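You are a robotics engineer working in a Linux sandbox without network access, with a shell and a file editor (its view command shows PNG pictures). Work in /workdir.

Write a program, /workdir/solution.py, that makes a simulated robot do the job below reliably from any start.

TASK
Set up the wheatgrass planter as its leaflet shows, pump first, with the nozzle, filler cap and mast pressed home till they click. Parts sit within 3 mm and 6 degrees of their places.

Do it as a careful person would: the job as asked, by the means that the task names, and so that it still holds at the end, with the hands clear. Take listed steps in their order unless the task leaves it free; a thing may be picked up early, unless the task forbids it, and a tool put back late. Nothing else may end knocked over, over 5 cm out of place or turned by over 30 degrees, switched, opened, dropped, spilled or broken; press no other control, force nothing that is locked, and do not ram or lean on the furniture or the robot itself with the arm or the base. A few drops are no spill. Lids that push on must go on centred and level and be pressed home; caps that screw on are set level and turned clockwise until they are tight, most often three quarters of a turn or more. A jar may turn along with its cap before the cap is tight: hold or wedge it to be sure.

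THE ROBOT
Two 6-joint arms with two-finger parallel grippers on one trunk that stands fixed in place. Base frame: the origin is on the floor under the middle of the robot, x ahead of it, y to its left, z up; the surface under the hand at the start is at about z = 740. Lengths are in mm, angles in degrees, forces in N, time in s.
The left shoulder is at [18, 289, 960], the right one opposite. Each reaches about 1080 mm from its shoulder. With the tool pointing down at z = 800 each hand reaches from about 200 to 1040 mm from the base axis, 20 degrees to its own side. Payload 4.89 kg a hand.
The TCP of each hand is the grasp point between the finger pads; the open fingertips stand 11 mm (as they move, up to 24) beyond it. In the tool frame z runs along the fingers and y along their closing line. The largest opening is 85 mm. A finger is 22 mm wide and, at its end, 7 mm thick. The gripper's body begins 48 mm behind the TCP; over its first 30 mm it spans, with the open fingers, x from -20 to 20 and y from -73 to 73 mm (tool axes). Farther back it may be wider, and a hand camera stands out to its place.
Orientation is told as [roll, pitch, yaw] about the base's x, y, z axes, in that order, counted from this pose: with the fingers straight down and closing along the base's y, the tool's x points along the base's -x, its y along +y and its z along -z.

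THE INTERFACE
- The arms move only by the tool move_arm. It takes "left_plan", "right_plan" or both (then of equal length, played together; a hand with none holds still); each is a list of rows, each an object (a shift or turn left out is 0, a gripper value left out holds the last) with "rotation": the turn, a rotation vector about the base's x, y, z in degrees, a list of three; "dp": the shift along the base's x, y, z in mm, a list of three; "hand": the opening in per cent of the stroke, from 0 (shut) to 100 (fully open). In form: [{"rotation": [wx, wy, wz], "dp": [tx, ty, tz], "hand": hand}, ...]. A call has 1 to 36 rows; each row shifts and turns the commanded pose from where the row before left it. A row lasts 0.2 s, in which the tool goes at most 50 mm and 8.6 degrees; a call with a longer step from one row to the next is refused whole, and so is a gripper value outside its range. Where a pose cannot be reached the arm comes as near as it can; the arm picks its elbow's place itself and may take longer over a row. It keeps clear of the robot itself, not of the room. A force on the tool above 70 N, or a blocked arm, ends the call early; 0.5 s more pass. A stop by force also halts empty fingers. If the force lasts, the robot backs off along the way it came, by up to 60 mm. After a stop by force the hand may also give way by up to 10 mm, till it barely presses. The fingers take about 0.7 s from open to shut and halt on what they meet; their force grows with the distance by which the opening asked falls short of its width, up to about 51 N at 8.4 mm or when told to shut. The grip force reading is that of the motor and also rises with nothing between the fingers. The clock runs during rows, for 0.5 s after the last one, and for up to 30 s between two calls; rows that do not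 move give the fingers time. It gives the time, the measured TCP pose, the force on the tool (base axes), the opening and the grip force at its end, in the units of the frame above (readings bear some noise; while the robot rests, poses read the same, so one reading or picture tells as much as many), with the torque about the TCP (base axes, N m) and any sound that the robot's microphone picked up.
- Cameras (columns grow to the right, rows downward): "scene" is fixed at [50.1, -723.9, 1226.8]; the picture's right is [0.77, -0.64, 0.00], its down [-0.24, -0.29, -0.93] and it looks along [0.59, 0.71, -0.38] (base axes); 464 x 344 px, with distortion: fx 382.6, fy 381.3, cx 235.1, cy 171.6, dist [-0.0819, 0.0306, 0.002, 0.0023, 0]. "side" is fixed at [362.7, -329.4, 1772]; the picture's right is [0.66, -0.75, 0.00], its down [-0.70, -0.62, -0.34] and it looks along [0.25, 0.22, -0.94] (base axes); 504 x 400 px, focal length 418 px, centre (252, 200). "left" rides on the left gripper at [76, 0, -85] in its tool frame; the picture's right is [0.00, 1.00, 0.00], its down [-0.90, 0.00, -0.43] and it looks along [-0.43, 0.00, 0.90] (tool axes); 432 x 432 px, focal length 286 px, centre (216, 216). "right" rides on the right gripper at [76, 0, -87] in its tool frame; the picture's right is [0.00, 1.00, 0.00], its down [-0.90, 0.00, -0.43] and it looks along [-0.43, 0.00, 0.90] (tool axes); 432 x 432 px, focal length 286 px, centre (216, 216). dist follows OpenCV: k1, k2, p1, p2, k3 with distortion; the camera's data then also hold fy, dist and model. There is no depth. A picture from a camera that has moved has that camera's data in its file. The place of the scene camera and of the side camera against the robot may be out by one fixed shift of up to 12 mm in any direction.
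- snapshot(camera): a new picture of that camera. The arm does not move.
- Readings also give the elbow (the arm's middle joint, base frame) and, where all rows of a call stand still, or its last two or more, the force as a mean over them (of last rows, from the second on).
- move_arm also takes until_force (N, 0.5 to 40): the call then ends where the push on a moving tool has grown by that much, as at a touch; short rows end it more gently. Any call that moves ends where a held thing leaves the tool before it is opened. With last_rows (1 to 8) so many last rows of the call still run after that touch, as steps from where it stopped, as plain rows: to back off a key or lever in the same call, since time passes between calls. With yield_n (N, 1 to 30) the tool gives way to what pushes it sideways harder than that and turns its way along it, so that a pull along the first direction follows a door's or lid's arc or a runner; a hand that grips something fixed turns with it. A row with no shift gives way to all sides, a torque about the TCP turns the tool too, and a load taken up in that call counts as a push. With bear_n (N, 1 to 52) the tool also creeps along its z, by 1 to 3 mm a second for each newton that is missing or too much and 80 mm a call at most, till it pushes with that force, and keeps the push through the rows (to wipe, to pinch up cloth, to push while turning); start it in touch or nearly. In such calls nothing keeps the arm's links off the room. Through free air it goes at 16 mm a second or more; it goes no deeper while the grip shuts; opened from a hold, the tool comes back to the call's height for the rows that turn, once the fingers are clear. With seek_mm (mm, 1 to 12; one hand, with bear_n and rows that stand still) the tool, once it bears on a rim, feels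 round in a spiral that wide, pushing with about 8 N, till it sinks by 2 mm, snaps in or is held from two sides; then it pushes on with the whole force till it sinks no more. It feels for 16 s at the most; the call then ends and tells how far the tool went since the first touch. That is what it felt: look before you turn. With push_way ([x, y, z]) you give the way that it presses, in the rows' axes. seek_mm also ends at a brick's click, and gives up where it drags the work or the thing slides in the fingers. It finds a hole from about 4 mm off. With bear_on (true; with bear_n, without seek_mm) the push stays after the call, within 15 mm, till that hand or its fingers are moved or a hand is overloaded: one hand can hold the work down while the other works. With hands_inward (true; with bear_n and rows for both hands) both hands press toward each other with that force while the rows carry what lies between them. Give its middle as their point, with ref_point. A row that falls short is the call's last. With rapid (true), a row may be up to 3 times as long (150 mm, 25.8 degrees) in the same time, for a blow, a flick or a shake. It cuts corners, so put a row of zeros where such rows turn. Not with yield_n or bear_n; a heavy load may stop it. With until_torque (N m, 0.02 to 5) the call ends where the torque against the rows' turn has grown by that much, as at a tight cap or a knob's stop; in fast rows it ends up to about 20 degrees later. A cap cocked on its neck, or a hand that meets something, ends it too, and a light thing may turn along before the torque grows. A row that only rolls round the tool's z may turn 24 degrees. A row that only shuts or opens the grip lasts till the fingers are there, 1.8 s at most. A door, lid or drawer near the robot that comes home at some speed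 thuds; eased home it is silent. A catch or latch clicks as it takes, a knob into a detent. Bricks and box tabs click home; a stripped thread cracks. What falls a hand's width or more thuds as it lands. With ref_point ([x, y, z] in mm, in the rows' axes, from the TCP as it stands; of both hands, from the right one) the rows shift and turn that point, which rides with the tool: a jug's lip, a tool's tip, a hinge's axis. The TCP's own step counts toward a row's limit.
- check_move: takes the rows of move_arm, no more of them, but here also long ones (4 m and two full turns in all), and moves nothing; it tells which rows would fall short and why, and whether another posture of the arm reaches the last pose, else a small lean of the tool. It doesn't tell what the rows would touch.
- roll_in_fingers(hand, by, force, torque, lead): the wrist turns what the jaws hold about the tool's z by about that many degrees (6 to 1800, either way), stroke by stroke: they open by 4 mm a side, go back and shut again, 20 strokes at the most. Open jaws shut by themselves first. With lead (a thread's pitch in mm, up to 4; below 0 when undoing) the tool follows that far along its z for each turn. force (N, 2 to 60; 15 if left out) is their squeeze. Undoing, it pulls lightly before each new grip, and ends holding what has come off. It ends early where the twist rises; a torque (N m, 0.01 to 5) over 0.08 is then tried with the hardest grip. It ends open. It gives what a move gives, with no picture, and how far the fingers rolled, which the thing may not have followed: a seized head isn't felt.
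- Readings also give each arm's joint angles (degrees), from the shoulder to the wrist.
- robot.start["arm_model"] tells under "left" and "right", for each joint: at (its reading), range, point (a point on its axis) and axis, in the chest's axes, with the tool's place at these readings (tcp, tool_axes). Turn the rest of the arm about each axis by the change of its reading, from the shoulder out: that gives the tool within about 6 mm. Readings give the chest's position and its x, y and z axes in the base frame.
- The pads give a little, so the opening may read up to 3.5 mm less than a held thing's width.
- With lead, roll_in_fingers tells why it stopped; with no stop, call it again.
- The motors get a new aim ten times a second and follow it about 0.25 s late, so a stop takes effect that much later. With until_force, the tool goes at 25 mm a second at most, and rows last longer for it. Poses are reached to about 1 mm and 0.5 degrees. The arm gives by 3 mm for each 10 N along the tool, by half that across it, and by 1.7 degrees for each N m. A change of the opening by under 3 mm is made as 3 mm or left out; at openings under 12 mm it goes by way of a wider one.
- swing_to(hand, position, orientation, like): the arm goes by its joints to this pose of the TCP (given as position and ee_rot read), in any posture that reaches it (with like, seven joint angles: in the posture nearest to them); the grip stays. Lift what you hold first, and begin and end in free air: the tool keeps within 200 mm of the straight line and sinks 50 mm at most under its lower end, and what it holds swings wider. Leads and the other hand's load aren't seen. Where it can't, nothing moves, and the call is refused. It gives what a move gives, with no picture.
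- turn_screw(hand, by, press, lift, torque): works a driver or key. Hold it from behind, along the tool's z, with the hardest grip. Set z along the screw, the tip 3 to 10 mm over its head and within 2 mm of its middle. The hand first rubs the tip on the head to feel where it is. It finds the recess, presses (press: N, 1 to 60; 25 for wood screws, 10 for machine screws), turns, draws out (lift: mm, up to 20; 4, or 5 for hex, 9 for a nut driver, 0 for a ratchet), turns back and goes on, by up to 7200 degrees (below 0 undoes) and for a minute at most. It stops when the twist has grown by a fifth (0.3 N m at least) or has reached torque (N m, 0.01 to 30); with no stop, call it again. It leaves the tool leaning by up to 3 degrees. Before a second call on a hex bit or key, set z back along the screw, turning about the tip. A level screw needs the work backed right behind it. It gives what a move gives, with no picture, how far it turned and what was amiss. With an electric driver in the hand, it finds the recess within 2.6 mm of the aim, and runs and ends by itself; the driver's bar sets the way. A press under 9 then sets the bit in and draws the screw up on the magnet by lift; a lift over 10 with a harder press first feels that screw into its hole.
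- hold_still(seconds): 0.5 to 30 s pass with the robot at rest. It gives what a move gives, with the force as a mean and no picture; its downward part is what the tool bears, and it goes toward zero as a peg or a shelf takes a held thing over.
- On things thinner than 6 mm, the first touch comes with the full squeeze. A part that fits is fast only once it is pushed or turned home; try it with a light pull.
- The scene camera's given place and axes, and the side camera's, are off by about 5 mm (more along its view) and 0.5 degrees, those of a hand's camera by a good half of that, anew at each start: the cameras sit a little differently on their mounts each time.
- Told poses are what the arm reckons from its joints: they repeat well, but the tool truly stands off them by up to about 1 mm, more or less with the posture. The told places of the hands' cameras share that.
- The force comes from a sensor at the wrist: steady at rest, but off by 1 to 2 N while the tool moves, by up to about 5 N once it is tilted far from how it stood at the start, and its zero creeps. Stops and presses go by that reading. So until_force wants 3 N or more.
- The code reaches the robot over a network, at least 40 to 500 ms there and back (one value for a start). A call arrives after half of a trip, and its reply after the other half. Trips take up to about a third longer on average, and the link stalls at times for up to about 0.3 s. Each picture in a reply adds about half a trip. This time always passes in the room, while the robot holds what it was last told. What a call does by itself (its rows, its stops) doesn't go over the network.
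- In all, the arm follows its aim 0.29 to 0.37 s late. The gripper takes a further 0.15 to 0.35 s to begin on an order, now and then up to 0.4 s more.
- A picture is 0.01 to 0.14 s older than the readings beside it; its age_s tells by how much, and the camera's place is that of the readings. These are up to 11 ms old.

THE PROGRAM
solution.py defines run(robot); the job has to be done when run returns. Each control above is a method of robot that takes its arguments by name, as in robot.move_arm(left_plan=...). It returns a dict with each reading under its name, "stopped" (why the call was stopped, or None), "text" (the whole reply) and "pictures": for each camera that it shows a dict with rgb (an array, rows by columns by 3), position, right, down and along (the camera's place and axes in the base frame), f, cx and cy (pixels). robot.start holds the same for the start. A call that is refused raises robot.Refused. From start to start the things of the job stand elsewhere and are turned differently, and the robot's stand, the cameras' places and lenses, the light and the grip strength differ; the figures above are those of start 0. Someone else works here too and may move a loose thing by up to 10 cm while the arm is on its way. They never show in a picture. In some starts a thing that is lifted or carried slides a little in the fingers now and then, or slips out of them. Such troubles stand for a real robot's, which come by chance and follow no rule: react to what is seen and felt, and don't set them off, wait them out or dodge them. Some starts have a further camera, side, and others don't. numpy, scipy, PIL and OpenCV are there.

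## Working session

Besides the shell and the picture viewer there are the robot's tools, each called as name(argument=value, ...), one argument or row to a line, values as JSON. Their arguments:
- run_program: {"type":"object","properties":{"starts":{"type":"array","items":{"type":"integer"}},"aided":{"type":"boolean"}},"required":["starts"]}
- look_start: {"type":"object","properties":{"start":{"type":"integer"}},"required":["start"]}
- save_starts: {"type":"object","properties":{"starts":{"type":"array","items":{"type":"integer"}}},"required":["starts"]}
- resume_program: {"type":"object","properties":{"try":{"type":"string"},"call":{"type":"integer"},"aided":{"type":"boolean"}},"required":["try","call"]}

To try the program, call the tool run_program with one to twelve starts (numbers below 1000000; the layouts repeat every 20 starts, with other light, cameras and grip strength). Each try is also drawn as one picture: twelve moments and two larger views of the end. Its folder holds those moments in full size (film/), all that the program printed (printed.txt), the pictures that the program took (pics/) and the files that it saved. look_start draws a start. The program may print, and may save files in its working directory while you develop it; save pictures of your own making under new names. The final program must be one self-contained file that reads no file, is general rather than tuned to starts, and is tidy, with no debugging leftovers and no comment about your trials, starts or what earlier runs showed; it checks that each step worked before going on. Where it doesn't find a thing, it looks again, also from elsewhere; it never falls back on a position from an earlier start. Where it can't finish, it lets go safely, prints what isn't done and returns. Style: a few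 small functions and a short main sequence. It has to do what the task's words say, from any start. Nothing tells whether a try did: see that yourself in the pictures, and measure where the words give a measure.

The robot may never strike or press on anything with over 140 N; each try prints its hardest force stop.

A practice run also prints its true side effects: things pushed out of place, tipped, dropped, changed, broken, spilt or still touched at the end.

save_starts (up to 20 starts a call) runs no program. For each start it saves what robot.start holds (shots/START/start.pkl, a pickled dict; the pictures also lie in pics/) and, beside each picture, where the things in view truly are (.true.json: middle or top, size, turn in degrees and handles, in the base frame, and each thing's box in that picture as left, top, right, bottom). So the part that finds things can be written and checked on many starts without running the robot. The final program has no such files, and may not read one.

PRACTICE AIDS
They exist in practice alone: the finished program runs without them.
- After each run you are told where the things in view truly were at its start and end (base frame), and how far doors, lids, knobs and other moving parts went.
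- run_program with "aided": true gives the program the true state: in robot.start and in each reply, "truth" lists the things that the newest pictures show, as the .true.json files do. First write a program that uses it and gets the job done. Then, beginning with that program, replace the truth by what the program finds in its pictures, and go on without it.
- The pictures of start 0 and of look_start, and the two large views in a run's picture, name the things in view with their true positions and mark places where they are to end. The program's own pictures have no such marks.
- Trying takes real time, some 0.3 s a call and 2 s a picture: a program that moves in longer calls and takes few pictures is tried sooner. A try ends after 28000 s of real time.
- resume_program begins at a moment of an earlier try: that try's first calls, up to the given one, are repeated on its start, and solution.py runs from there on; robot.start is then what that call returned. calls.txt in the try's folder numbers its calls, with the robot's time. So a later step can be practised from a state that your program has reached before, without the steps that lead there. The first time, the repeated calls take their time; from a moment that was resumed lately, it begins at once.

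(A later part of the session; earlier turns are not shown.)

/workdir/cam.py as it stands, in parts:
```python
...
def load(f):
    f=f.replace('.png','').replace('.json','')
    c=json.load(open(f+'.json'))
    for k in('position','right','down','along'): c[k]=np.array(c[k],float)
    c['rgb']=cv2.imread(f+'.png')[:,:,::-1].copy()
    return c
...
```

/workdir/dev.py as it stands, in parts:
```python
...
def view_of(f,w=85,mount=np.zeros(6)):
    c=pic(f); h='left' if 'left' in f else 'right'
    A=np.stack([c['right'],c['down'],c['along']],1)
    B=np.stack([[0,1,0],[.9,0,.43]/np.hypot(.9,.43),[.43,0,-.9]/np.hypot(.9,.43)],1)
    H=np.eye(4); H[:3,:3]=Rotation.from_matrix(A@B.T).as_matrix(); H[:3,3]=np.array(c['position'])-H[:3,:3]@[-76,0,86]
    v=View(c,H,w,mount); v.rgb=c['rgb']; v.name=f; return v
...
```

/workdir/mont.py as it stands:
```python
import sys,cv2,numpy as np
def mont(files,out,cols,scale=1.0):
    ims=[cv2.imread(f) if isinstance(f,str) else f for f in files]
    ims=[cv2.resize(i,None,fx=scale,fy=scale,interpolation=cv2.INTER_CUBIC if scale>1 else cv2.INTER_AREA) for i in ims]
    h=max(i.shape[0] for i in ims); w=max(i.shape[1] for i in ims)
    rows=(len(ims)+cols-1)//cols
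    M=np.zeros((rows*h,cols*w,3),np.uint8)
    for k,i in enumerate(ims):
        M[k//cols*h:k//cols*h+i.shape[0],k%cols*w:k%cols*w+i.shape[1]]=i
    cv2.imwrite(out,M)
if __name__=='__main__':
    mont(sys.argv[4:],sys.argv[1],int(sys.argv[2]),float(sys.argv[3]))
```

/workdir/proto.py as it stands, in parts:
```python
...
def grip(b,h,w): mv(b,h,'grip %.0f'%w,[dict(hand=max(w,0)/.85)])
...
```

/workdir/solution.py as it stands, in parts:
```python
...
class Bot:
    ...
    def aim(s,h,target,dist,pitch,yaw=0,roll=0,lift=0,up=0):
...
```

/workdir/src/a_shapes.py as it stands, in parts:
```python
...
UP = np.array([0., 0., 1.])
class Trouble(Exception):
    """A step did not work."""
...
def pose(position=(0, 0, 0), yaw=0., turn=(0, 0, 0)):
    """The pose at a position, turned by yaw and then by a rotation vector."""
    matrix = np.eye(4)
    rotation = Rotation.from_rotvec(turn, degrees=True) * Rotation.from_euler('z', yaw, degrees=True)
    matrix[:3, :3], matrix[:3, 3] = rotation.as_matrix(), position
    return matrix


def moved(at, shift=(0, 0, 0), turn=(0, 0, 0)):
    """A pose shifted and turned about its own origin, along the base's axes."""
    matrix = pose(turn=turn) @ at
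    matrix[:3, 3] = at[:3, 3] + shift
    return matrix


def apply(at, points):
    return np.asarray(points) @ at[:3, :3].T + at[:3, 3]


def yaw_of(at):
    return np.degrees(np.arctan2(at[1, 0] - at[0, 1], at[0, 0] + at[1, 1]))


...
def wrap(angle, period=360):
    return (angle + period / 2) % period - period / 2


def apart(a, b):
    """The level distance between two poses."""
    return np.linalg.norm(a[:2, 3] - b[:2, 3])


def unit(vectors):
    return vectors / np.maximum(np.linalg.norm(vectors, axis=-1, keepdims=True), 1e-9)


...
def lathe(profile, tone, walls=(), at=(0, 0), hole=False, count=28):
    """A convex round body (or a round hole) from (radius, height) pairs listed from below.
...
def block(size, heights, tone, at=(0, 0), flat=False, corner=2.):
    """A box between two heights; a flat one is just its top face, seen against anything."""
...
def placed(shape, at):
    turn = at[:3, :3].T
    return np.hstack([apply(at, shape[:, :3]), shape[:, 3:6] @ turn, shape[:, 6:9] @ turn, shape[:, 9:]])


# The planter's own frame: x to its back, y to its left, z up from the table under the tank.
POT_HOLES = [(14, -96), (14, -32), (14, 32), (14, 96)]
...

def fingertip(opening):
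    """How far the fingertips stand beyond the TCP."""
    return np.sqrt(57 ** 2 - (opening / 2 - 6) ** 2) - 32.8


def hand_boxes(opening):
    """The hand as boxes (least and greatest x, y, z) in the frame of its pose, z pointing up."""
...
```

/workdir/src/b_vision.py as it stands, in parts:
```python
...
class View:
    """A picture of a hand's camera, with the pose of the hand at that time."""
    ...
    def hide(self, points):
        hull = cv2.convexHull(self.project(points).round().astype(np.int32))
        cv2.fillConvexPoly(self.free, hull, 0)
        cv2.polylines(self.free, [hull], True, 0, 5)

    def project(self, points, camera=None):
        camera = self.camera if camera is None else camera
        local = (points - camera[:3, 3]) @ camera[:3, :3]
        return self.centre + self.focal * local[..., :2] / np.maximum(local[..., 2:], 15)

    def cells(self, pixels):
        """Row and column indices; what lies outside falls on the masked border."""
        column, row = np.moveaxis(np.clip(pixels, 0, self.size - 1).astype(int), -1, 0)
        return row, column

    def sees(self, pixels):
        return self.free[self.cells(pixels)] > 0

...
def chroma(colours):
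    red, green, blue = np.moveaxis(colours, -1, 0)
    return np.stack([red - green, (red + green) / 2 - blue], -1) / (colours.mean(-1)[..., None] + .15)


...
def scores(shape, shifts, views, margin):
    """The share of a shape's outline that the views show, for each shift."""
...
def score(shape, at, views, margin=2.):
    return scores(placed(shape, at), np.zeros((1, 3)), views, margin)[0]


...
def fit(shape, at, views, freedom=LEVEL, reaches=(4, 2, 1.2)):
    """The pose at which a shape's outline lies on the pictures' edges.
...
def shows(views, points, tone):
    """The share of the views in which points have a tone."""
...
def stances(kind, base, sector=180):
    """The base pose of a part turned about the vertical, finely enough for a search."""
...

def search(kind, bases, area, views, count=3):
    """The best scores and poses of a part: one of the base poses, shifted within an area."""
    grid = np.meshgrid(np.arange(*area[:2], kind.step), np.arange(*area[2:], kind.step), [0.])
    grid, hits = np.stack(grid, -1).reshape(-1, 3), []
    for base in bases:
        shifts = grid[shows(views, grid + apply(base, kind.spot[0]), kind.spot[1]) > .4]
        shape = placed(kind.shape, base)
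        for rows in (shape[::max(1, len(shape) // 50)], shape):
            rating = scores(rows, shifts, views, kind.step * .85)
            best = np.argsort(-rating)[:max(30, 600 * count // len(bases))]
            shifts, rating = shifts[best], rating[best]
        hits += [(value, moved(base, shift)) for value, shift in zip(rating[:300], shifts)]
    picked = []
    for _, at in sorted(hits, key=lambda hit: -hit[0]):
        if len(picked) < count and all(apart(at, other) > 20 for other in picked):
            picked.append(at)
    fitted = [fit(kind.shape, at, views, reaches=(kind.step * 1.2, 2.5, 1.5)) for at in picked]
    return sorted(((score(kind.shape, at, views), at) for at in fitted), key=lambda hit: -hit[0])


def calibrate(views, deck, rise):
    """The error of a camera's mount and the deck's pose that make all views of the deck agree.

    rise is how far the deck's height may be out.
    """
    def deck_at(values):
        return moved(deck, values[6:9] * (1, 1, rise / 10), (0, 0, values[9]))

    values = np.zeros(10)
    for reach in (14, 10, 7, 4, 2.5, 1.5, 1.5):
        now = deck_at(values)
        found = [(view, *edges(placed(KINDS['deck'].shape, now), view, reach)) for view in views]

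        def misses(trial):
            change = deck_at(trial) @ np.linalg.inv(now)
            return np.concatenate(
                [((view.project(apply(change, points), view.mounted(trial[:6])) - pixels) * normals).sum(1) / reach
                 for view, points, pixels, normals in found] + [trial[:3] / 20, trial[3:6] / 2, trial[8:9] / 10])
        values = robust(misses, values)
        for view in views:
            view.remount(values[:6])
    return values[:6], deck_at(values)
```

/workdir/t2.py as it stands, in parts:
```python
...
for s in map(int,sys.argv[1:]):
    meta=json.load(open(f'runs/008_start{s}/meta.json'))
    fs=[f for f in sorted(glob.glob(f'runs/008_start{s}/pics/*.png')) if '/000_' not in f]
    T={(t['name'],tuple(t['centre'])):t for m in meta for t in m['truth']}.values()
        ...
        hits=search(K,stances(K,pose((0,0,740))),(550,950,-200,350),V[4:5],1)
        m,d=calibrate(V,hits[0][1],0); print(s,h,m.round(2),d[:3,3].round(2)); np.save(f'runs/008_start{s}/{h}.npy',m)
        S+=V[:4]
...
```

```bash
cd /workdir && python3 - <<'E'
a=open('src/a_shapes.py').read()
i=a.index("# The planter's own frame"); j=a.index('def fingertip')
a=a[:i]+'''# ---------------------------------------------------------------- the kit
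# The planter's frame: x to its back, y to its left, z up from the table under the tank's middle.
# A part's frame is parallel to that, with the origin under the part.

POT_HOLES = [(14, -96), (14, -32), (14, 32), (14, 96)]
CAP_HOLE, FLOAT_HOLE, CRADLE, SOCKET, HANDLE = (-32, 64), (-32, -64), (-24, 0), (69, 0), (-32, 0)

TENON = block((10, 18), (142.4, 162.2), 'black')
RIM = np.vstack([block((112, 280), (0, 70), 'white', flat=True, corner=4),
                 block((26, 36), (0, 70), 'white', SOCKET, flat=True)[lambda_rows],
                 block((15, 25.4), (0, 67.7), 'black', SOCKET, flat=True)])
DECK = np.vstack([block((102, 270), (0, 8), 'teal', corner=4),
                  lathe([(10.5, 0), (10.5, 8)], 'teal', at=CAP_HOLE, hole=True, count=20),
                  lathe([(8.6, 0), (8.6, 8)], 'teal', at=FLOAT_HOLE, hole=True, count=20),
                  *[lathe([(17.5, 0), (17.5, 8)], 'teal', at=at, hole=True) for at in POT_HOLES]])
HOOD = np.vstack([block((44, 220), (0, 16), 'white', (-55, 0), corner=9),
                  block((10.6, 18.6), (0, 19.5), 'black', flat=True)])


@dataclass
class Kind:
    """How a part looks and how it is handled."""
    shape: np.ndarray
    spots: list             # points on it, each with the tone there
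    height: float
    width: float = 0        # between the fingers
    grip: tuple = (0, 0, 0)  # where the fingertips go
    squeeze: float = 3      # by how much the opening asked falls short of the width
    entry: float = 0        # how far over its seat it first can touch
    clicks: bool = False
    period: int = 0         # it looks the same after this turn; 0 if it is round
    grip_yaw: int = 0
    step: float = 4         # the grid on which it is searched for


KINDS = {
    'tank': Kind(RIM, [((0, 0, 70), 'white')], 70, period=360, step=7),
    'pump': Kind(block((26, 36), (0, 27), 'black'), [((0, 0, 14), 'black')],
                 38, 36, (0, 0, 12), 6, 6, period=180),
    'nozzle': Kind(lathe([(9, 0), (10.7, 13), (10.7, 21.3)], 'blue', walls=[1]), [((0, 0, 14), 'blue')],
                   22, 21.4, (0, 0, 7), 9, 10, clicks=True),
    'deck': Kind(DECK, [((0, 0, 8), 'teal'), ((0, 125, 8), 'teal'), ((0, -125, 8), 'teal')],
                 30, 10, (*HANDLE, 12), 10, 8, period=360, grip_yaw=90, step=8),
    'pot': Kind(lathe([(13, 0), (23, 30), (23, 32.5), (17.3, 43)], 'black'), [((0, 0, 30), 'black')],
                43, 34.6, (0, 0, 35), 3, 30),
    'pod': Kind(lathe([(10.3, 0), (12.6, 48)], 'brown', walls=[0]), [((0, 0, 24), 'brown')],
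                49, 25, (0, 0, 39), 2.5, 40),
    'dome': Kind(lathe([(20.7, 0), (20.7, 25), (16, 31), (8, 34)], 'clear', walls=[0, 1]), [((0, 0, 20), 'clear')],
                 34, 41.4, (0, 0, 10), 3, 10),
    'float': Kind(lathe([(11.2, 38.5), (11.2, 53.3)], 'red', walls=[0]), [((0, 0, 46), 'red')],
                  54, 22.4, (0, 0, 41), 4, 38),
    'cap': Kind(lathe([(14, 8), (14, 22.3)], 'yellow', walls=[0]), [((0, 0, 15), 'yellow')],
                23, 28.5, (0, 0, 11), 9, 8, clicks=True),
    'mast': Kind(np.vstack([TENON, block((48, 48), (0, 6), 'black', corner=6)]), [((0, 0, 157), 'black')],
                 162, 24, (0, 0, 105), 9, 48, clicks=True, period=180),
    'hood': Kind(HOOD, [((0, 0, 19), 'black'), ((-55, 60, 16), 'white'), ((-55, -60, 16), 'white')],
                 21, 29, (0, 0, 3), 9, 20, period=360, step=6),
}

# The leaflet's steps: each part and its seat in the planter's frame.
STEPS = [('pump', (*CRADLE, 5)), ('nozzle', (*CRADLE, 33)), ('deck', (0, 0, 62)),
         *[(name, (*hole, height)) for name, height in (('pot', 40), ('pod', 43), ('dome', 73)) for hole in POT_HOLES],
         ('float', (*FLOAT_HOLE, 32)), ('cap', (*CAP_HOLE, 62)), ('mast', (*SOCKET, 21)), ('hood', (*SOCKET, 163.4))]


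'''.replace("""RIM = np.vstack([block((112, 280), (0, 70), 'white', flat=True, corner=4),
                 block((26, 36), (0, 70), 'white', SOCKET, flat=True)[lambda_rows],
""","""BOSS = block((26, 36), (0, 70), 'white', SOCKET, flat=True)
RIM = np.vstack([block((112, 280), (0, 70), 'white', flat=True, corner=4), BOSS[BOSS[:, 0] > 60],
""")+a[j:]
open('src/a_shapes.py','w').write(a)
b=open('src/b_vision.py').read()
i=b.index('def search'); j=b.index('def calibrate')
b=b[:i]+'''def search(kind, bases, area, views, count=3, taken=lambda points: np.zeros(len(points), bool)):
    """The best scores and poses of a part: one of the base poses, shifted within an area."""
    grid = np.meshgrid(np.arange(*area[:2], kind.step), np.arange(*area[2:], kind.step), [0.])
    grid, hits, sifted = np.stack(grid, -1).reshape(-1, 3), [], {}
    grid = grid[~taken(grid)]
    for base in bases:
        shifts, key = grid, ()
        for point, tone in kind.spots:
            key += tuple(apply(base, point).round())
            if key not in sifted:
                sifted[key] = shifts[shows(views, shifts + apply(base, point), tone) > .35]
            shifts = sifted[key]
        shape = placed(kind.shape, base)
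        for rows in (shape[::max(1, len(shape) // 40)], shape):
            rating = scores(rows, shifts, views, kind.step * .85)
            best = np.argsort(-rating)[:max(15, 200 * count // len(bases))]
            shifts, rating = shifts[best], rating[best]
        hits += [(value, base, shift) for value, shift in zip(rating, shifts)]
    picked = []
    for _, base, shift in sorted(hits, key=lambda hit: -hit[0]):
        if len(picked) < count and all(np.linalg.norm(base[:3, 3] + shift - at[:3, 3]) > 20 for at in picked):
            picked.append(moved(base, shift))
    fitted = [fit(kind.shape, at, views, reaches=(kind.step * 1.2, 2.5, 1.5)) for at in picked]
    return sorted(((score(kind.shape, at, views), at) for at in fitted), key=lambda hit: -hit[0])


def around(at, reach):
    return at[0, 3] - reach, at[0, 3] + reach, at[1, 3] - reach, at[1, 3] + reach


def cluttered(views, points):
    """Which points of the table's plane no view shows as bare table."""
    bare, seen = np.zeros((2, len(points)))
    for view in views:
        smooth = cv2.GaussianBlur(view.image, (0, 0), 1)
        shade = np.log(smooth.mean(2) + .15)
        sharp = np.hypot(cv2.Sobel(shade, -1, 1, 0), cv2.Sobel(shade, -1, 0, 1)) > .35
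        busy = (sharp | (np.linalg.norm(chroma(smooth), axis=2) > .14)) & (view.free > 0)
        busy = cv2.morphologyEx(busy.astype(np.uint8), cv2.MORPH_CLOSE, np.ones((13, 13), np.uint8))
        pixels = view.project(points)
        weight = view.sees(pixels) * unit(view.camera[:3, 3] - points)[:, 2] ** 3
        bare, seen = bare + weight * (busy[view.cells(pixels)] == 0), seen + weight
    return (seen > 0) & (bare < .25 * seen)


'''+b[j:]
open('src/b_vision.py','w').write(b)
E
cat > t3.py <<'E'
from dev import *
ims=[]
for s in (20,21,22,23):
    meta=json.load(open(f'runs/008_start{s}/meta.json'))
    fs=[f for f in sorted(glob.glob(f'runs/008_start{s}/pics/*.png')) if '/000_' not in f]
    S=[]
    for h in('left','right'):
        S+=[view_of(f,85,np.load(f'runs/008_start{s}/{h}.npy')) for f,m in zip(fs,meta) if m['h']==h][:4]
    X,Y=np.meshgrid(np.arange(1150,300,-4),np.arange(600,-560,-4),indexing='ij')
    c=cluttered(S,np.stack([X,Y,0*X+740.],-1).reshape(-1,3)).reshape(X.shape)
    ims.append(np.repeat(c[...,None]*255,3,2).astype(np.uint8))
    for k,sec in(('tank',24),('hood',180)):
        K=KINDS[k]; t0=time.time()
        hits=search(K,stances(K,pose((0,0,740)),sec),(300,1060,-460,520),S,2)
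        print(s,k,'%.1fs'%(time.time()-t0),[(round(sc,2),at[:2,3].round(1),round(yaw_of(at),1)) for sc,at in hits])
mont(ims,'v/a.png',2,2)
E
python3 t3.py | sed 's/np.float64//g; s/array//g'
```

```text
20 tank 15.6s [((0.62), ([6.248e+02, 1.000e-01]), (0.3)), ((0.39), ([ 614.7, -275.2]), (-1.1))]
20 hood 10.4s [((0.86), ([793.9, 264. ]), (-89.7)), ((0.59), ([815.4, 264.1]), (-89.7))]
21 tank 15.7s [((0.69), ([624.9,  49.1]), (0.0)), ((0.64), ([ 611.1, -458.2]), (-0.2))]
21 hood 10.6s [((0.87), ([870.5, 316.4]), (-89.7)), ((0.58), ([886.6, 316.5]), (-89.7))]
22 tank 16.1s [((0.67), ([624.2,  -0.8]), (-0.2)), ((0.32), ([623.9,  14.7]), (0.1))]
22 hood 8.8s [((0.81), ([861.6, 281.6]), (-105.6)), ((0.49), ([838.5, 288. ]), (-105.7))]
23 tank 17.7s [((0.76), ([625.4,  99.4]), (0.1)), ((0.59), ([749.1, 516.7]), (2.4))]
23 hood 11.9s [((0.79), ([805.7, 362.8]), (-89.9)), ((0.5), ([829.8, 362.7]), (-90.0))]
```

View /workdir/v/a.png

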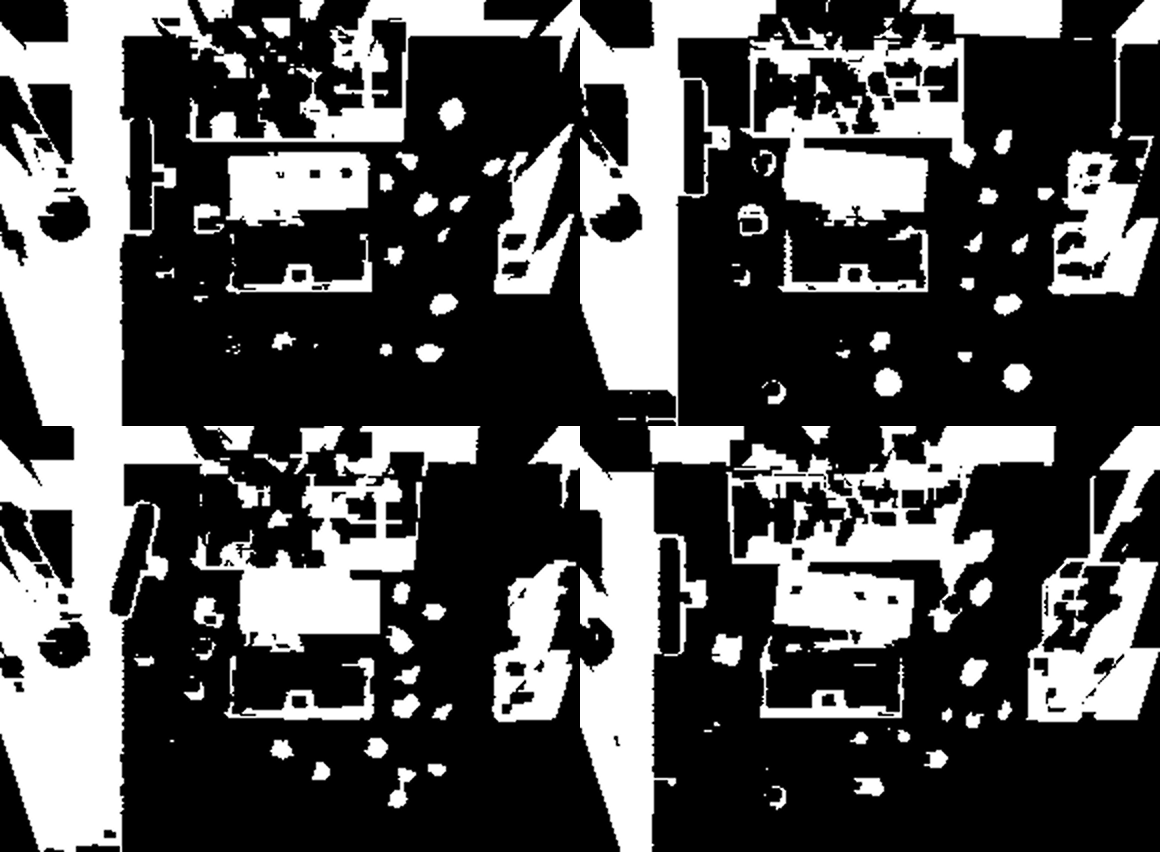

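```bash
cd /workdir && sed -i "s/'tank': Kind(RIM, \[((0, 0, 70), 'white')\]/'tank': Kind(RIM, [((*SOCKET, 68), 'black')]/" src/a_shapes.py && sed -i 's/        busy = (sharp | (np.linalg.norm(chroma(smooth), axis=2) > .14)) & (view.free > 0)/        busy = sharp \& (view.free > 0)/' src/b_vision.py && cat > src/c_arm.py <<'E'


# ---------------------------------------------------------------- the arms

class Dropped(Trouble):
    """The part has left the fingers."""


class Arm:
    """One arm with its hand and camera. The hand's pose has z up and its camera towards -x."""

    def __init__(self, robot, side):
        self.robot, self.side = robot, side
        self.sign = 1 if side == 'left' else -1
        self.base = np.add(robot.start['chest position'], robot.start['arm_model'][side]['point'][0])
        self.mount = np.zeros(6)
        self.clicked = False
        self.read(robot.start)
        self.aim = self.at

    def read(self, reply):
        self.at = pose(reply[self.side + '_position'])
        self.at[:3, :3] = Rotation.from_euler('xyz', reply[self.side + '_ee_rot'], degrees=True).as_matrix()
        self.opening = reply[self.side + '_grip_width']
        self.clicked |= 'snap' in str(reply.get('heard')) or 'click' in str(reply.get('heard'))

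    def look(self):
        reply = self.robot.snapshot(camera=self.side)
        self.read(reply)
        return View(reply['pictures'][self.side], self.at, self.opening, self.mount)

    def wrist(self, at):
        """The wrist's bearing from the shoulder, and how far the arm is stretched to put it there."""
        offset = apply(at, (0, 0, 242)) - self.base
        level = max(np.linalg.norm(offset[:2]), 140)
        bearing = np.degrees(np.arctan2(offset[1], offset[0]) + self.sign * np.arcsin(133 / level))
        return bearing, np.hypot(np.sqrt(level ** 2 - 133 ** 2) - 100, offset[2])

    def winding(self, at):
        """The hand's yaw as the last joint reaches it."""
        bearing = self.wrist(at)[0]
        return bearing + wrap(yaw_of(at) - bearing)

    def reaches(self, at):
        bearing, stretch = self.wrist(at)
        return stretch < 808 and abs(self.winding(at) - bearing) < 165

    def drawn_in(self, at):
        """The pose, brought towards the shoulder as far as it is beyond reach."""
        while self.wrist(at)[1] > 808:
            at = moved(at, unit((self.base - at[:3, 3]) * (1, 1, 0)) * 3)
        return at

    def between(self, start, goal, shares):
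        """Poses on the way from one to another, turning the way that the last joint allows."""
        ends = np.array([[*at[:3, 3], self.winding(at),
                          *Rotation.from_matrix((at @ pose(yaw=-yaw_of(at)))[:3, :3]).as_rotvec(degrees=True)]
                         for at in (start, goal)])
        return [pose(values[:3], values[3], values[4:]) for values in ends[0] + np.outer(shares, ends[1] - ends[0])]

    def rows(self, goals, pace):
        """Rows that lead through the goals, easing into and out of each stretch."""
        path = [self.aim]
        for goal in goals:
            start = path[-1]
            turn = abs(self.winding(goal) - self.winding(start)) + np.degrees(np.linalg.norm(goal[:3, 2] - start[:3, 2]))
            count = int(1.5 * max(np.linalg.norm(goal[:3, 3] - start[:3, 3]) / pace, turn / 8)) + 1
            shares = np.arange(1, count + 1) / count
            path += self.between(start, goal, shares ** 2 * (3 - 2 * shares))
        return [{'dp': (b[:3, 3] - a[:3, 3]).tolist(),
                 'rotation': Rotation.from_matrix(b[:3, :3] @ a[:3, :3].T).as_rotvec(degrees=True).tolist()}
                for a, b in zip(path, path[1:])]

    def play(self, rows, **options):
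        """Plays rows and tells whether they ran to their end."""
        for first in range(0, len(rows), 36):
            reply = self.robot.move_arm(**{self.side + '_plan': rows[first:first + 36]}, **options)
            self.read(reply)
            for row in rows[first:first + 36]:
                self.aim = moved(self.aim, row.get('dp', (0, 0, 0)), row.get('rotation', (0, 0, 0)))
            if reply['stopped'] or np.abs(self.aim - self.at).max() > 3 or 'bear_n' in options:
                self.aim = self.at
                if 'left the tool' in str(reply['stopped']):
                    raise Dropped('the part slipped out of the fingers')
                return False
        return True

    def move(self, *goals):
        if not self.play(self.rows(goals, 45)) and np.abs(self.at - goals[-1]).max() > 4:
            raise Trouble(f'the {self.side} arm did not get where it was sent')

    def settle(self, goal):
        """Moves to a goal and takes out the error that is left."""
        self.move(goal)
        for _ in range(2):
            if apart(self.at, goal) > .35:
                self.move(moved(self.aim, goal[:3, 3] - self.at[:3, 3]))

    def lower(self, depth, force=5):
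        """Goes down by a depth at most, and tells whether it touched something on the way."""
        count = int(depth / 4) + 1
        return not self.play([{'dp': [0, 0, -depth / count]}] * count, until_force=force)

    def press(self, force, rows=8, **options):
        self.play([{}] * rows, bear_n=force, push_way=[0, 0, -1], **options)

    def open_to(self, opening):
        self.play([{'hand': float(np.clip(opening / .85, 0, 100))}])

    def rise(self, height):
        if height > self.at[2, 3]:
            self.move(self.drawn_in(moved(self.aim, UP * (height - self.aim[2, 3]))))
E
cat > src/d_job.py <<'E'


# ---------------------------------------------------------------- the room

@dataclass(eq=False)
class Part:
    name: str
    at: np.ndarray

    @property
    def kind(self):
        return KINDS[self.name]

    def points(self):
        kind = self.kind
        tops = [(*kind.grip[:2], kind.height)] if self.name != 'deck' else [(-32, y, 30) for y in range(-24, 25, 8)]
        return apply(self.at, np.vstack([kind.shape[:, :3], tops]))


def gaps(boxes, at, points):
    """For each box of a hand, swept upwards, the distance to the nearest of some points."""
    local = (points[np.linalg.norm(points[:, :2] - at[:2, 3], axis=1) < 230] - at[:3, 3]) @ at[:3, :3]
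    beyond = np.maximum(np.maximum(boxes[:, None, ::2] - local, (local - boxes[:, None, 1::2]) * (1, 1, 0)), 0)
    return np.linalg.norm(beyond, axis=2).min(1, initial=99)


class Room:
    """What is known of the table and the things on it."""
    AREA = (300, 1060, -470, 520)

    def __init__(self):
        self.table = 740.
        self.tank = None
        self.loose = []
        self.fitted = []        # parts with their poses in the planter's frame
        self.clutter = np.zeros((0, 3))

    def parts(self):
        planter = [] if self.tank is None else [Part('tank', self.tank)]
        return planter + [Part(part.name, self.tank @ part.at) for part in self.fitted] + self.loose

    def obstacles(self, but=None):
        points = np.vstack([np.zeros((0, 3))] + [part.points() for part in self.parts() if part is not but])
        return np.unique((points / 2).round() * 2, axis=0)

    def covers(self, points, margin=0., but=None):
        """Which points lie over or next to a known thing."""
        covered = np.zeros(len(points), bool)
        for part in self.parts():
            if part is not but:
                local = part.kind.shape[:, :2]
                offsets = apply(np.linalg.inv(part.at), points * (1, 1, 0) + UP * part.at[2, 3])[:, :2]
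                covered |= ((offsets > local.min(0) - margin) & (offsets < local.max(0) + margin)).all(1)
        return covered

    def risk(self, boxes, at, obstacles, wanted):
        """A cost that is 1 for a touch and falls by the factor e for each wanted gap."""
        return (np.exp(-gaps(boxes, at, obstacles) / wanted).max()
                + .1 * np.exp(-gaps(boxes, at, self.clutter) / 12).sum() / 3)


# ---------------------------------------------------------------- the job

class Job:
    def __init__(self, robot):
        self.arms = [Arm(robot, side) for side in ('left', 'right')]
        self.room = Room()
        self.busy = None

    # ------------------------------------------------------------ getting about

    def park(self, arm):
        arm.rise(self.room.table + 230)
        arm.move(pose((430, 430 * arm.sign, self.room.table + 300)))

    def take_arm(self, arm):
        """Makes an arm the one that works, with the other one out of its way."""
        if self.busy not in (None, arm):
            self.park(self.busy)
        self.busy = arm
        return arm

    def travel(self, arm, goal, load=None, but=None):
        """Goes up, across and down to a goal by a way that clears all things. load is a box in the hand."""
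        boxes = np.vstack([hand_boxes(arm.opening)] + ([load] if load is not None else []))
        obstacles, start, routes = self.room.obstacles(but), arm.aim, []
        near = min(start[0, 3], goal[0, 3])
        for extra in range(0, 240, 20):
            height = max(start[2, 3], goal[2, 3]) + extra
            up, over = (arm.drawn_in(moved(at, UP * (height - at[2, 3]))) for at in (start, goal))
            for via in ([], [moved(at, (near - at[0, 3], 0, 0)) for at in (up, over) if at[0, 3] > near + 40]):
                way = [up, *via, over]
                risks = [self.room.risk(boxes, at, obstacles, 8) for a, b in zip(way, way[1:])
                         for at in arm.between(a, b, np.linspace(0, 1, 14))]
                routes.append((max(risks) + np.mean(risks) + extra / 600 + .02 * len(via), way))
            if extra / 600 > min(cost for cost, _ in routes):
                break
        way = min(routes, key=lambda route: route[0])[1]
        if way[0][2, 3] > start[2, 3] + 70:
            way.insert(0, arm.drawn_in(moved(start, UP * 60)))
        arm.move(*way, goal)

    # ------------------------------------------------------------ finding things

    def sweep(self, arm):
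        """Pictures of an arm's half of the table."""
        views = []
        for x, y, pitch in ((420, 230, 0), (600, 230, 0), (800, 230, -8), (600, 40, 0)):
            arm.move(pose((x, 50 + y * arm.sign, self.room.table + 290), turn=(0, pitch, 0)))
            views.append(arm.look())
        return views

    def look_at(self, arm, point, distance, yaw=0, pitch=0):
        """A picture with a point a little above its middle."""
        at = pose(yaw=yaw, turn=(0, pitch, 0))
        arm.move(moved(at, point + apply(at, np.array([76, 0, -86]) + np.array([-.34, 0, .94]) * distance)))
        return arm.look()

    def feel_table(self, arm, deck):
        """Measures the table's height by a light touch on the deck's handle."""
        top = deck @ pose((*HANDLE, KINDS['deck'].height + fingertip(0)))
        arm.open_to(0)
        arm.move(moved(top, UP * 170), moved(top, UP * 12))
        if arm.lower(24, 4):
            self.room.table = deck[2, 3] + arm.at[2, 3] - top[2, 3]
        arm.rise(top[2, 3] + 200)
        arm.open_to(85)

    def survey(self):
        """Calibrates both cameras on the deck and finds all things."""
        room, kind, views, deck = self.room, KINDS['deck'], [], None
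        for arm in self.arms:
            arm.rise(room.table + 290)
            self.park(arm)
        for arm in self.arms:
            sweep = self.sweep(self.take_arm(arm))
            if deck is None:
                hits = search(kind, stances(kind, pose(UP * room.table)), room.AREA, sweep, 1)
                if not hits or hits[0][0] < .4:
                    raise Trouble('the deck is not to be seen')
                deck = hits[0][1]
            close = [self.look_at(arm, deck[:3, 3], *way) for way in ((330, 0, -28), (300, 80), (300, -80), (300,))]
            if not views:
                deck = calibrate(sweep + close, deck, 10)[1]
                self.feel_table(arm, deck)
                deck[2, 3] = room.table
            arm.mount, deck = calibrate(sweep + close, deck, 0)
            views += sweep
        room.loose = [Part('deck', deck)]
        self.find_all(views)

    def find_all(self, views):
        room, flat = self.room, pose(UP * self.room.table)
        names = [name for name, _ in STEPS]
        hits = search(KINDS['tank'], stances(KINDS['tank'], flat, 24), room.AREA, views, 2, room.covers)
        if not hits or hits[0][0] < .4:
            raise Trouble('the tank is not to be seen')
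        room.tank = hits[0][1]
        for name in ('mast', 'hood', 'pot', 'pod', 'dome', 'float', 'cap', 'nozzle', 'pump'):
            kind, count = KINDS[name], names.count(name)
            hits = search(kind, stances(kind, flat), room.AREA, views, count + 2, lambda points: room.covers(points, 4))
            room.loose += [Part(name, at) for value, at in hits[:count] if value > .42]
            print(name, ' '.join('%.2f' % value for value, _ in hits))
        grid = np.stack(np.meshgrid(np.arange(280, 1120, 6), np.arange(-560, 620, 6), [room.table]), -1).reshape(-1, 3)
        grid = grid[cluttered(views, grid) & ~room.covers(grid, 22)]
        grid[:, 2] += np.where(grid[:, 0] > room.loose[0].at[0, 3] + 60, 270, 130)
        room.clutter = grid

    # ------------------------------------------------------------ picking

    def plan_grasp(self, part):
        """The arm, the hand's pose and its opening for the safest way to take a part."""
        kind, room = part.kind, self.room
        arm = min(self.arms, key=lambda arm: arm.wrist(part.at)[1] - 60 * (arm is self.busy))
        obstacles, options = room.obstacles(part), []
        for yaw in range(kind.grip_yaw, 360, 180 if kind.period else 10):
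            for lean in (0, -8, 8, -16, 16, -24, 24):
                for spare in (16, 9):
                    at = part.at @ pose(kind.grip, yaw) @ pose(turn=(0, lean, 0)) @ pose(UP * fingertip(kind.width))
                    at = moved(at, UP * 11 * np.sin(np.radians(abs(lean))))
                    if arm.reaches(at) and arm.reaches(moved(at, UP * 50)):
                        cost = room.risk(hand_boxes(kind.width + spare), at, obstacles, 5)
                        turn = abs(arm.winding(at)) + (0 if kind.period else 30)
                        options.append((cost + abs(lean) / 20 + turn / 2000 + .08 * (spare < 16), at, kind.width + spare))
            
        if not options:
            raise Trouble(f'the {part.name} is out of reach')
        return (arm, *min(options, key=lambda option: option[0])[1:])

    def refind(self, part, view):
        """Updates a part's pose from a close picture; tells whether it is there."""
        kind = part.kind
        tries = [fit(kind.shape, part.at @ pose(yaw=yaw), [view]) for yaw in ((0, 90) if kind.period == 180 else (0,))]
        value, at = max(((score(kind.shape, at, [view]), at) for at in tries), key=lambda hit: hit[0])
        print(f'  {part.name} close {value:.2f} shift', (at - part.at)[:2, 3].round(1))
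        if value > .5:
            part.at = at
        return value > .5

    def hunt(self, arm, name, near, part=None):
        """Looks for a part around a place, and then all over the table."""
        room, kind = self.room, KINDS[name]
        if part in room.loose:
            room.loose.remove(part)
        arm.rise(room.table + 200)
        arm.open_to(85)
        for views, area in self.lookouts(arm, near):
            hits = search(kind, stances(kind, pose(UP * room.table)), area, views, 2, room.covers)
            print('  hunt', name, [(round(value, 2), at[:2, 3].round()) for value, at in hits])
            if hits and hits[0][0] > .55:
                room.loose.append(Part(name, hits[0][1]))
                return room.loose[-1]
        raise Trouble(f'the {name} is not to be seen')

    def lookouts(self, arm, near):
        if near is not None:
            views = []
            for shift in (-60, 60):
                self.travel(arm, arm.drawn_in(pose((near[0, 3] + 10, near[1, 3] + shift, self.room.table + 240))))
                views.append(arm.look())
            yield views, around(near, 150)
        views = []
        for arm in sorted(self.arms, key=lambda arm: arm is not self.busy):
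            self.take_arm(arm).rise(self.room.table + 290)
            views += self.sweep(arm)
        yield views, self.room.AREA

    def pick(self, part):
        """Takes a part; gives the arm and the part's pose in its hand."""
        kind = part.kind
        for _ in range(5):
            arm, grasp, opening = self.plan_grasp(part)
            self.take_arm(arm).open_to(opening)
            rise = kind.height - kind.grip[2] + 14
            self.travel(arm, moved(grasp, UP * rise))
            before = part.at
            if not self.refind(part, arm.look()):
                part = self.hunt(arm, part.name, part.at, part)
            elif apart(before, part.at) < 6 and abs(wrap(yaw_of(part.at) - yaw_of(before))) < 20:
                grasp = part.at @ np.linalg.inv(before) @ grasp
                arm.settle(moved(grasp, UP * rise))
                if not arm.lower(arm.aim[2, 3] - grasp[2, 3]) or arm.at[2, 3] < grasp[2, 3] + 1.5:
                    arm.open_to(kind.width - kind.squeeze)
                    if -4.5 < arm.opening - kind.width < 2.5:
                        held = np.linalg.inv(arm.at) @ part.at
                        held[1, 3] -= apply(held, kind.grip)[1]
                        self.room.loose.remove(part)
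                        return arm, held
                    arm.open_to(opening)
                arm.rise(grasp[2, 3] + rise)
        raise Trouble(f'the {part.name} could not be taken')

    # ------------------------------------------------------------ placing

    def planter_shape(self):
        deck = any(part.name == 'deck' for part in self.room.fitted)
        return np.vstack([RIM, placed(DECK, pose(UP * 62))]) if deck else RIM

    def sight_planter(self, view):
        room = self.room
        for part in room.fitted:
            if part.name not in ('pump', 'nozzle', 'deck'):
                view.hide(Part(part.name, room.tank @ part.at).points())
        shape = self.planter_shape()
        at = fit(shape, room.tank, [view])
        value = score(shape, at, [view])
        print(f'  planter {value:.2f} shift', (at - room.tank)[:2, 3].round(1), round(yaw_of(at), 1))
        if value > .35:
            room.tank = at
        return value > .35

    def plan_place(self, arm, name, seat, held):
        """The part's pose in the planter's frame for which the hand has most room."""
        kind, room = KINDS[name], self.room
        obstacles, options = room.obstacles(), []
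        yaws = range(0, 360, kind.period) if kind.period else yaw_of(held) + np.arange(0, 360, 15)
        for yaw in yaws:
            at = room.tank @ pose(seat, yaw) @ np.linalg.inv(held)
            if arm.reaches(at):
                cost = room.risk(hand_boxes(kind.width + 7), at, obstacles, 3)
                options.append((cost + abs(wrap(yaw_of(at) - yaw_of(room.tank))) / 500, yaw))
        if not options:
            raise Trouble(f'the hand cannot bring the {name} to its place')
        return pose(seat, min(options)[1])

    def place(self, arm, name, seat, held):
        kind, room = KINDS[name], self.room
        target = self.plan_place(arm, name, seat, held)
        inside = apply(held, kind.shape[:, :3] * (1, 1, 0))
        load = np.stack([inside.min(0), inside.max(0)], 1).ravel()

        def hand(rise):
            return moved(room.tank @ target @ np.linalg.inv(held), UP * rise)

        over = hand(max(kind.entry + 25, room.table + 190 - hand(0)[2, 3]))
        self.travel(arm, over, load)
        view = arm.look()
        seen = fit(kind.shape, arm.at @ held, [view], np.diag([0, 0, 8, 0, 0, 0])[2:3], (8, 3, 1.5))
        print(f'  held {score(kind.shape, arm.at @ held, [view]):.2f} {score(kind.shape, seen, [view]):.2f}',
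              (seen - arm.at @ held)[:3, 3].round(1))
        view.hide(Part(name, arm.at @ held).points())
        self.sight_planter(view)
        arm.move(moved(hand(0), UP * (over[2, 3] - hand(0)[2, 3])))
        arm.settle(hand(kind.entry + 12))
        arm.clicked = False
        touched = arm.lower(kind.entry + 14)
        print('  touch', touched, (arm.at - hand(0))[:3, 3].round(1))
        if kind.clicks or arm.at[2, 3] - hand(0)[2, 3] > 2.5:
            arm.press(35 if kind.clicks else 8, 10)
            print('  press', arm.clicked, (arm.at - hand(0))[:3, 3].round(1))
            if not arm.clicked and arm.at[2, 3] - hand(0)[2, 3] > 2.5:
                arm.press(35 if kind.clicks else 9, 10, seek_mm=4)
                print('  seek', arm.clicked, (arm.at - hand(0))[:3, 3].round(1))
            arm.move(moved(arm.aim, UP * 3))
        arm.open_to(kind.width + 7)
        arm.rise(max(room.table + 190, arm.at[2, 3] + kind.height - kind.grip[2] + 30))
        room.fitted.append(Part(name, target))
        view = arm.look()
        print(f'  seated {score(kind.shape, room.tank @ target, [view]):.2f}')

    def install(self, name, seat):
        room = self.room
        for _ in range(5):
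            known = [part for part in room.loose if part.name == name]
            part = min(known, key=lambda part: part.at[1, 3]) if known else self.hunt(self.busy, name, None)
            arm, held = self.pick(part)
            try:
                return self.place(arm, name, seat, held)
            except Dropped:
                print('  dropped at', arm.at[:3, 3].round())
                self.hunt(arm, name, arm.at @ held)
        raise Trouble(f'the {name} kept slipping')


def run(robot):
    job = Job(robot)
    try:
        job.survey()
        for name, seat in STEPS:
            print(name, seat)
            job.install(name, seat)
    except Trouble as trouble:
        print('Not done:', trouble)
    job.park(job.busy)
E
cat > src/z_dev.py <<'E'


# ---- development harness (not in the final file)
import json as _json, time as _time, traceback as _tb, builtins as _b
_run = run
_log = []
def print(*a):
    _log.append(' '.join(str(x) for x in a).replace('np.float64', '').replace('array', ''))
class _Spy:
    def __init__(s, robot):
        s.r, s.start, s.Refused, s.n, s.calls = robot, robot.start, robot.Refused, 0, []
    def __getattr__(s, name):
        def call(**kw):
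            r = getattr(s.r, name)(**kw); s.n += 1
            keep = {k: v for k, v in r.items() if k not in ('pictures', 'text', 'chest axes', 'chest position') and 'elbow' not in k}
            s.calls.append(dict(n=s.n, name=name, log=len(_log), kw={k: (len(v) if 'plan' in k else v) for k, v in kw.items()}, **keep))
            if name == 'snapshot': _log.append('    [pic %d %s]' % (s.n, kw['camera']))
            if r.get('heard') or (r.get('stopped') and 'until_force' not in kw): _log.append('    [%d heard %s; stopped %s]' % (s.n, r.get('heard'), r.get('stopped')))
            return r
        return call
def run(robot):
    spy = _Spy(robot); t0 = _time.time()
    try:
        _run(spy)
    except Exception:
        _log.append(_tb.format_exc())
    _json.dump(spy.calls, open('calls.json', 'w'), default=lambda o: np.asarray(o).tolist())
    open('log.txt', 'w').write('\n'.join(_log) + '\n')
    _b.print('\n'.join([l for l in _log if not l.startswith('    [pic')][-2:]), '| calls', spy.n, 'real %.0f s' % (_time.time() - t0))
E
cat > build.sh <<'E'
#!/bin/sh
cd /workdir; if [ "$1" = final ]; then cat src/[a-y]_*.py > solution.py; else cat src/[a-z]_*.py > solution.py; fi; python3 -m py_compile solution.py && wc -l solution.py
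E
chmod +x build.sh; ./build.sh
```

```text
939 solution.py
```

run_program(
  starts=[21,22],
  aided=true,
)

```text
start 21: the program ran to its end; ended at 9 s after 5 calls; force stops 0; side effects: none; picture: runs/009_start21/film.png
truly, at the start (base frame, mm): black water pump middle [838.0, -164.0, 759.0], turned -122.0 degrees; teal planter deck middle [791.0, 48.0, 755.0], turned -96.0 degrees; black net pot middle [467.0, -3.0, 761.0], turned -3.0 degrees; brown seed pod middle [855.0, -240.0, 764.0], turned -101.0 degrees; clear dome middle [365.0, 220.0, 757.0], turned -108.0 degrees; black net pot middle [382.0, -26.0, 761.0], turned 130.0 degrees; brown seed pod middle [658.0, -186.0, 764.0], turned 69.0 degrees; clear dome middle [453.0, 86.0, 757.0], turned 86.0 degrees; black net pot middle [392.0, -263.0, 761.0], turned -45.0 degrees; brown seed pod middle [657.0, -273.0, 764.0], turned -47.0 degrees; clear dome middle [597.0, 283.0, 757.0], turned -65.0 degrees; black net pot middle [537.0, -248.0, 761.0], turned -44.0 degrees; brown seed pod middle [438.0, -169.0, 764.0], turned -90.0 degrees; clear dome middle [820.0, 237.0, 757.0], turned 111.0 degrees; red level float middle [581.0, -173.0, 767.0], turned 53.0 degrees; white lamp hood middle [870.0, 350.0, 750.0], turned -180.0 degrees
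truly, at the end (base frame, mm): black water pump middle [838.0, -164.0, 759.0], turned -122.0 degrees; teal planter deck middle [791.0, 48.0, 755.0], turned -96.0 degrees; black net pot middle [467.0, -3.0, 761.0], turned -3.0 degrees; brown seed pod middle [855.0, -240.0, 764.0], turned -101.0 degrees; clear dome middle [365.0, 220.0, 757.0], turned -108.0 degrees; black net pot middle [382.0, -26.0, 761.0], turned 130.0 degrees; brown seed pod middle [658.0, -186.0, 764.0], turned 69.0 degrees; clear dome middle [453.0, 86.0, 757.0], turned 86.0 degrees; black net pot middle [392.0, -263.0, 761.0], turned -45.0 degrees; brown seed pod middle [657.0, -273.0, 764.0], turned -47.0 degrees; clear dome middle [597.0, 283.0, 757.0], turned -65.0 degrees; black net pot middle [537.0, -248.0, 761.0], turned -44.0 degrees; brown seed pod middle [438.0, -169.0, 764.0], turned -90.0 degrees; clear dome middle [820.0, 237.0, 757.0], turned 111.0 degrees; red level float middle [581.0, -173.0, 767.0], turned 53.0 degrees; white lamp hood middle [870.0, 350.0, 750.0], turned -180.0 degrees
Traceback (most recent call last):
  File "solution.py", line 934, in run
    _run(spy)
    ~~~~^^^^^
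  File "solution.py", line 904, in run
    job.survey()
    ~~~~~~~~~~^^
  File "solution.py", line 702, in survey
    sweep = self.sweep(self.take_arm(arm))
  File "solution.py", line 676, in sweep
    views.append(arm.look())
                 ~~~~~~~~^^
  File "solution.py", line 483, in look
    self.read(reply)
    ~~~~~~~~~^^^^^^^
  File "solution.py", line 476, in read
    self.at = pose(reply[self.side + '_position'])
                   ~~~~~^^^^^^^^^^^^^^^^^^^^^^^^^
KeyError: 'left_position'
 | calls 5 real 6 s

start 22: the program ran to its end; ended at 8 s after 5 calls; force stops 0; side effects: none; picture: runs/009_start22/film.png
truly, at the start (base frame, mm): black water pump middle [720.0, -200.0, 759.0], turned -148.0 degrees; teal planter deck middle [789.0, -19.0, 755.0], turned -91.0 degrees; black net pot middle [505.0, -151.0, 761.0], turned -74.0 degrees; brown seed pod middle [808.0, -200.0, 764.0], turned -28.0 degrees; clear dome middle [684.0, 309.0, 757.0], turned -46.0 degrees; black net pot middle [585.0, -207.0, 761.0], turned -92.0 degrees; brown seed pod middle [454.0, -213.0, 764.0], turned 112.0 degrees; clear dome middle [705.0, 200.0, 757.0], turned -99.0 degrees; black net pot middle [503.0, 35.0, 761.0], turned 166.0 degrees; brown seed pod middle [647.0, -215.0, 764.0], turned -130.0 degrees; clear dome middle [622.0, 216.0, 757.0], turned -67.0 degrees; black net pot middle [462.0, -42.0, 761.0], turned 88.0 degrees; brown seed pod middle [401.0, -194.0, 764.0], turned 6.0 degrees; clear dome middle [534.0, 253.0, 757.0], turned 24.0 degrees; red level float middle [573.0, -279.0, 767.0], turned -60.0 degrees; white lamp hood middle [870.0, 314.0, 750.0], turned 164.0 degrees
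truly, at the end (base frame, mm): black water pump middle [720.0, -200.0, 759.0], turned -148.0 degrees; teal planter deck middle [789.0, -19.0, 755.0], turned -91.0 degrees; black net pot middle [505.0, -151.0, 761.0], turned -74.0 degrees; brown seed pod middle [808.0, -200.0, 764.0], turned -28.0 degrees; clear dome middle [684.0, 309.0, 757.0], turned -46.0 degrees; black net pot middle [585.0, -207.0, 761.0], turned -92.0 degrees; brown seed pod middle [454.0, -213.0, 764.0], turned 112.0 degrees; clear dome middle [705.0, 200.0, 757.0], turned -99.0 degrees; black net pot middle [503.0, 35.0, 761.0], turned 166.0 degrees; brown seed pod middle [647.0, -215.0, 764.0], turned -130.0 degrees; clear dome middle [622.0, 216.0, 757.0], turned -67.0 degrees; black net pot middle [462.0, -42.0, 761.0], turned 88.0 degrees; brown seed pod middle [401.0, -194.0, 764.0], turned 6.0 degrees; clear dome middle [534.0, 253.0, 757.0], turned 24.0 degrees; red level float middle [573.0, -279.0, 767.0], turned -60.0 degrees; white lamp hood middle [870.0, 314.0, 750.0], turned 164.0 degrees
Traceback (most recent call last):
  File "solution.py", line 934, in run
    _run(spy)
    ~~~~^^^^^
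  File "solution.py", line 904, in run
    job.survey()
    ~~~~~~~~~~^^
  File "solution.py", line 702, in survey
    sweep = self.sweep(self.take_arm(arm))
  File "solution.py", line 676, in sweep
    views.append(arm.look())
                 ~~~~~~~~^^
  File "solution.py", line 483, in look
    self.read(reply)
    ~~~~~~~~~^^^^^^^
  File "solution.py", line 476, in read
    self.at = pose(reply[self.side + '_position'])
                   ~~~~~^^^^^^^^^^^^^^^^^^^^^^^^^
KeyError: 'left_position'
 | calls 5 real 6 s
```

```bash
cd /workdir && python3 - <<'E'
c=open('src/c_arm.py').read()
c=c.replace("""        reply = self.robot.snapshot(camera=self.side)
        self.read(reply)
        return View(reply['pictures'][self.side], self.at, self.opening, self.mount)""","""        picture = self.robot.snapshot(camera=self.side)['pictures'][self.side]
        return View(picture, self.at, self.opening, self.mount)""")
open('src/c_arm.py','w').write(c)
E
./build.sh
```

```text
938 solution.py
```

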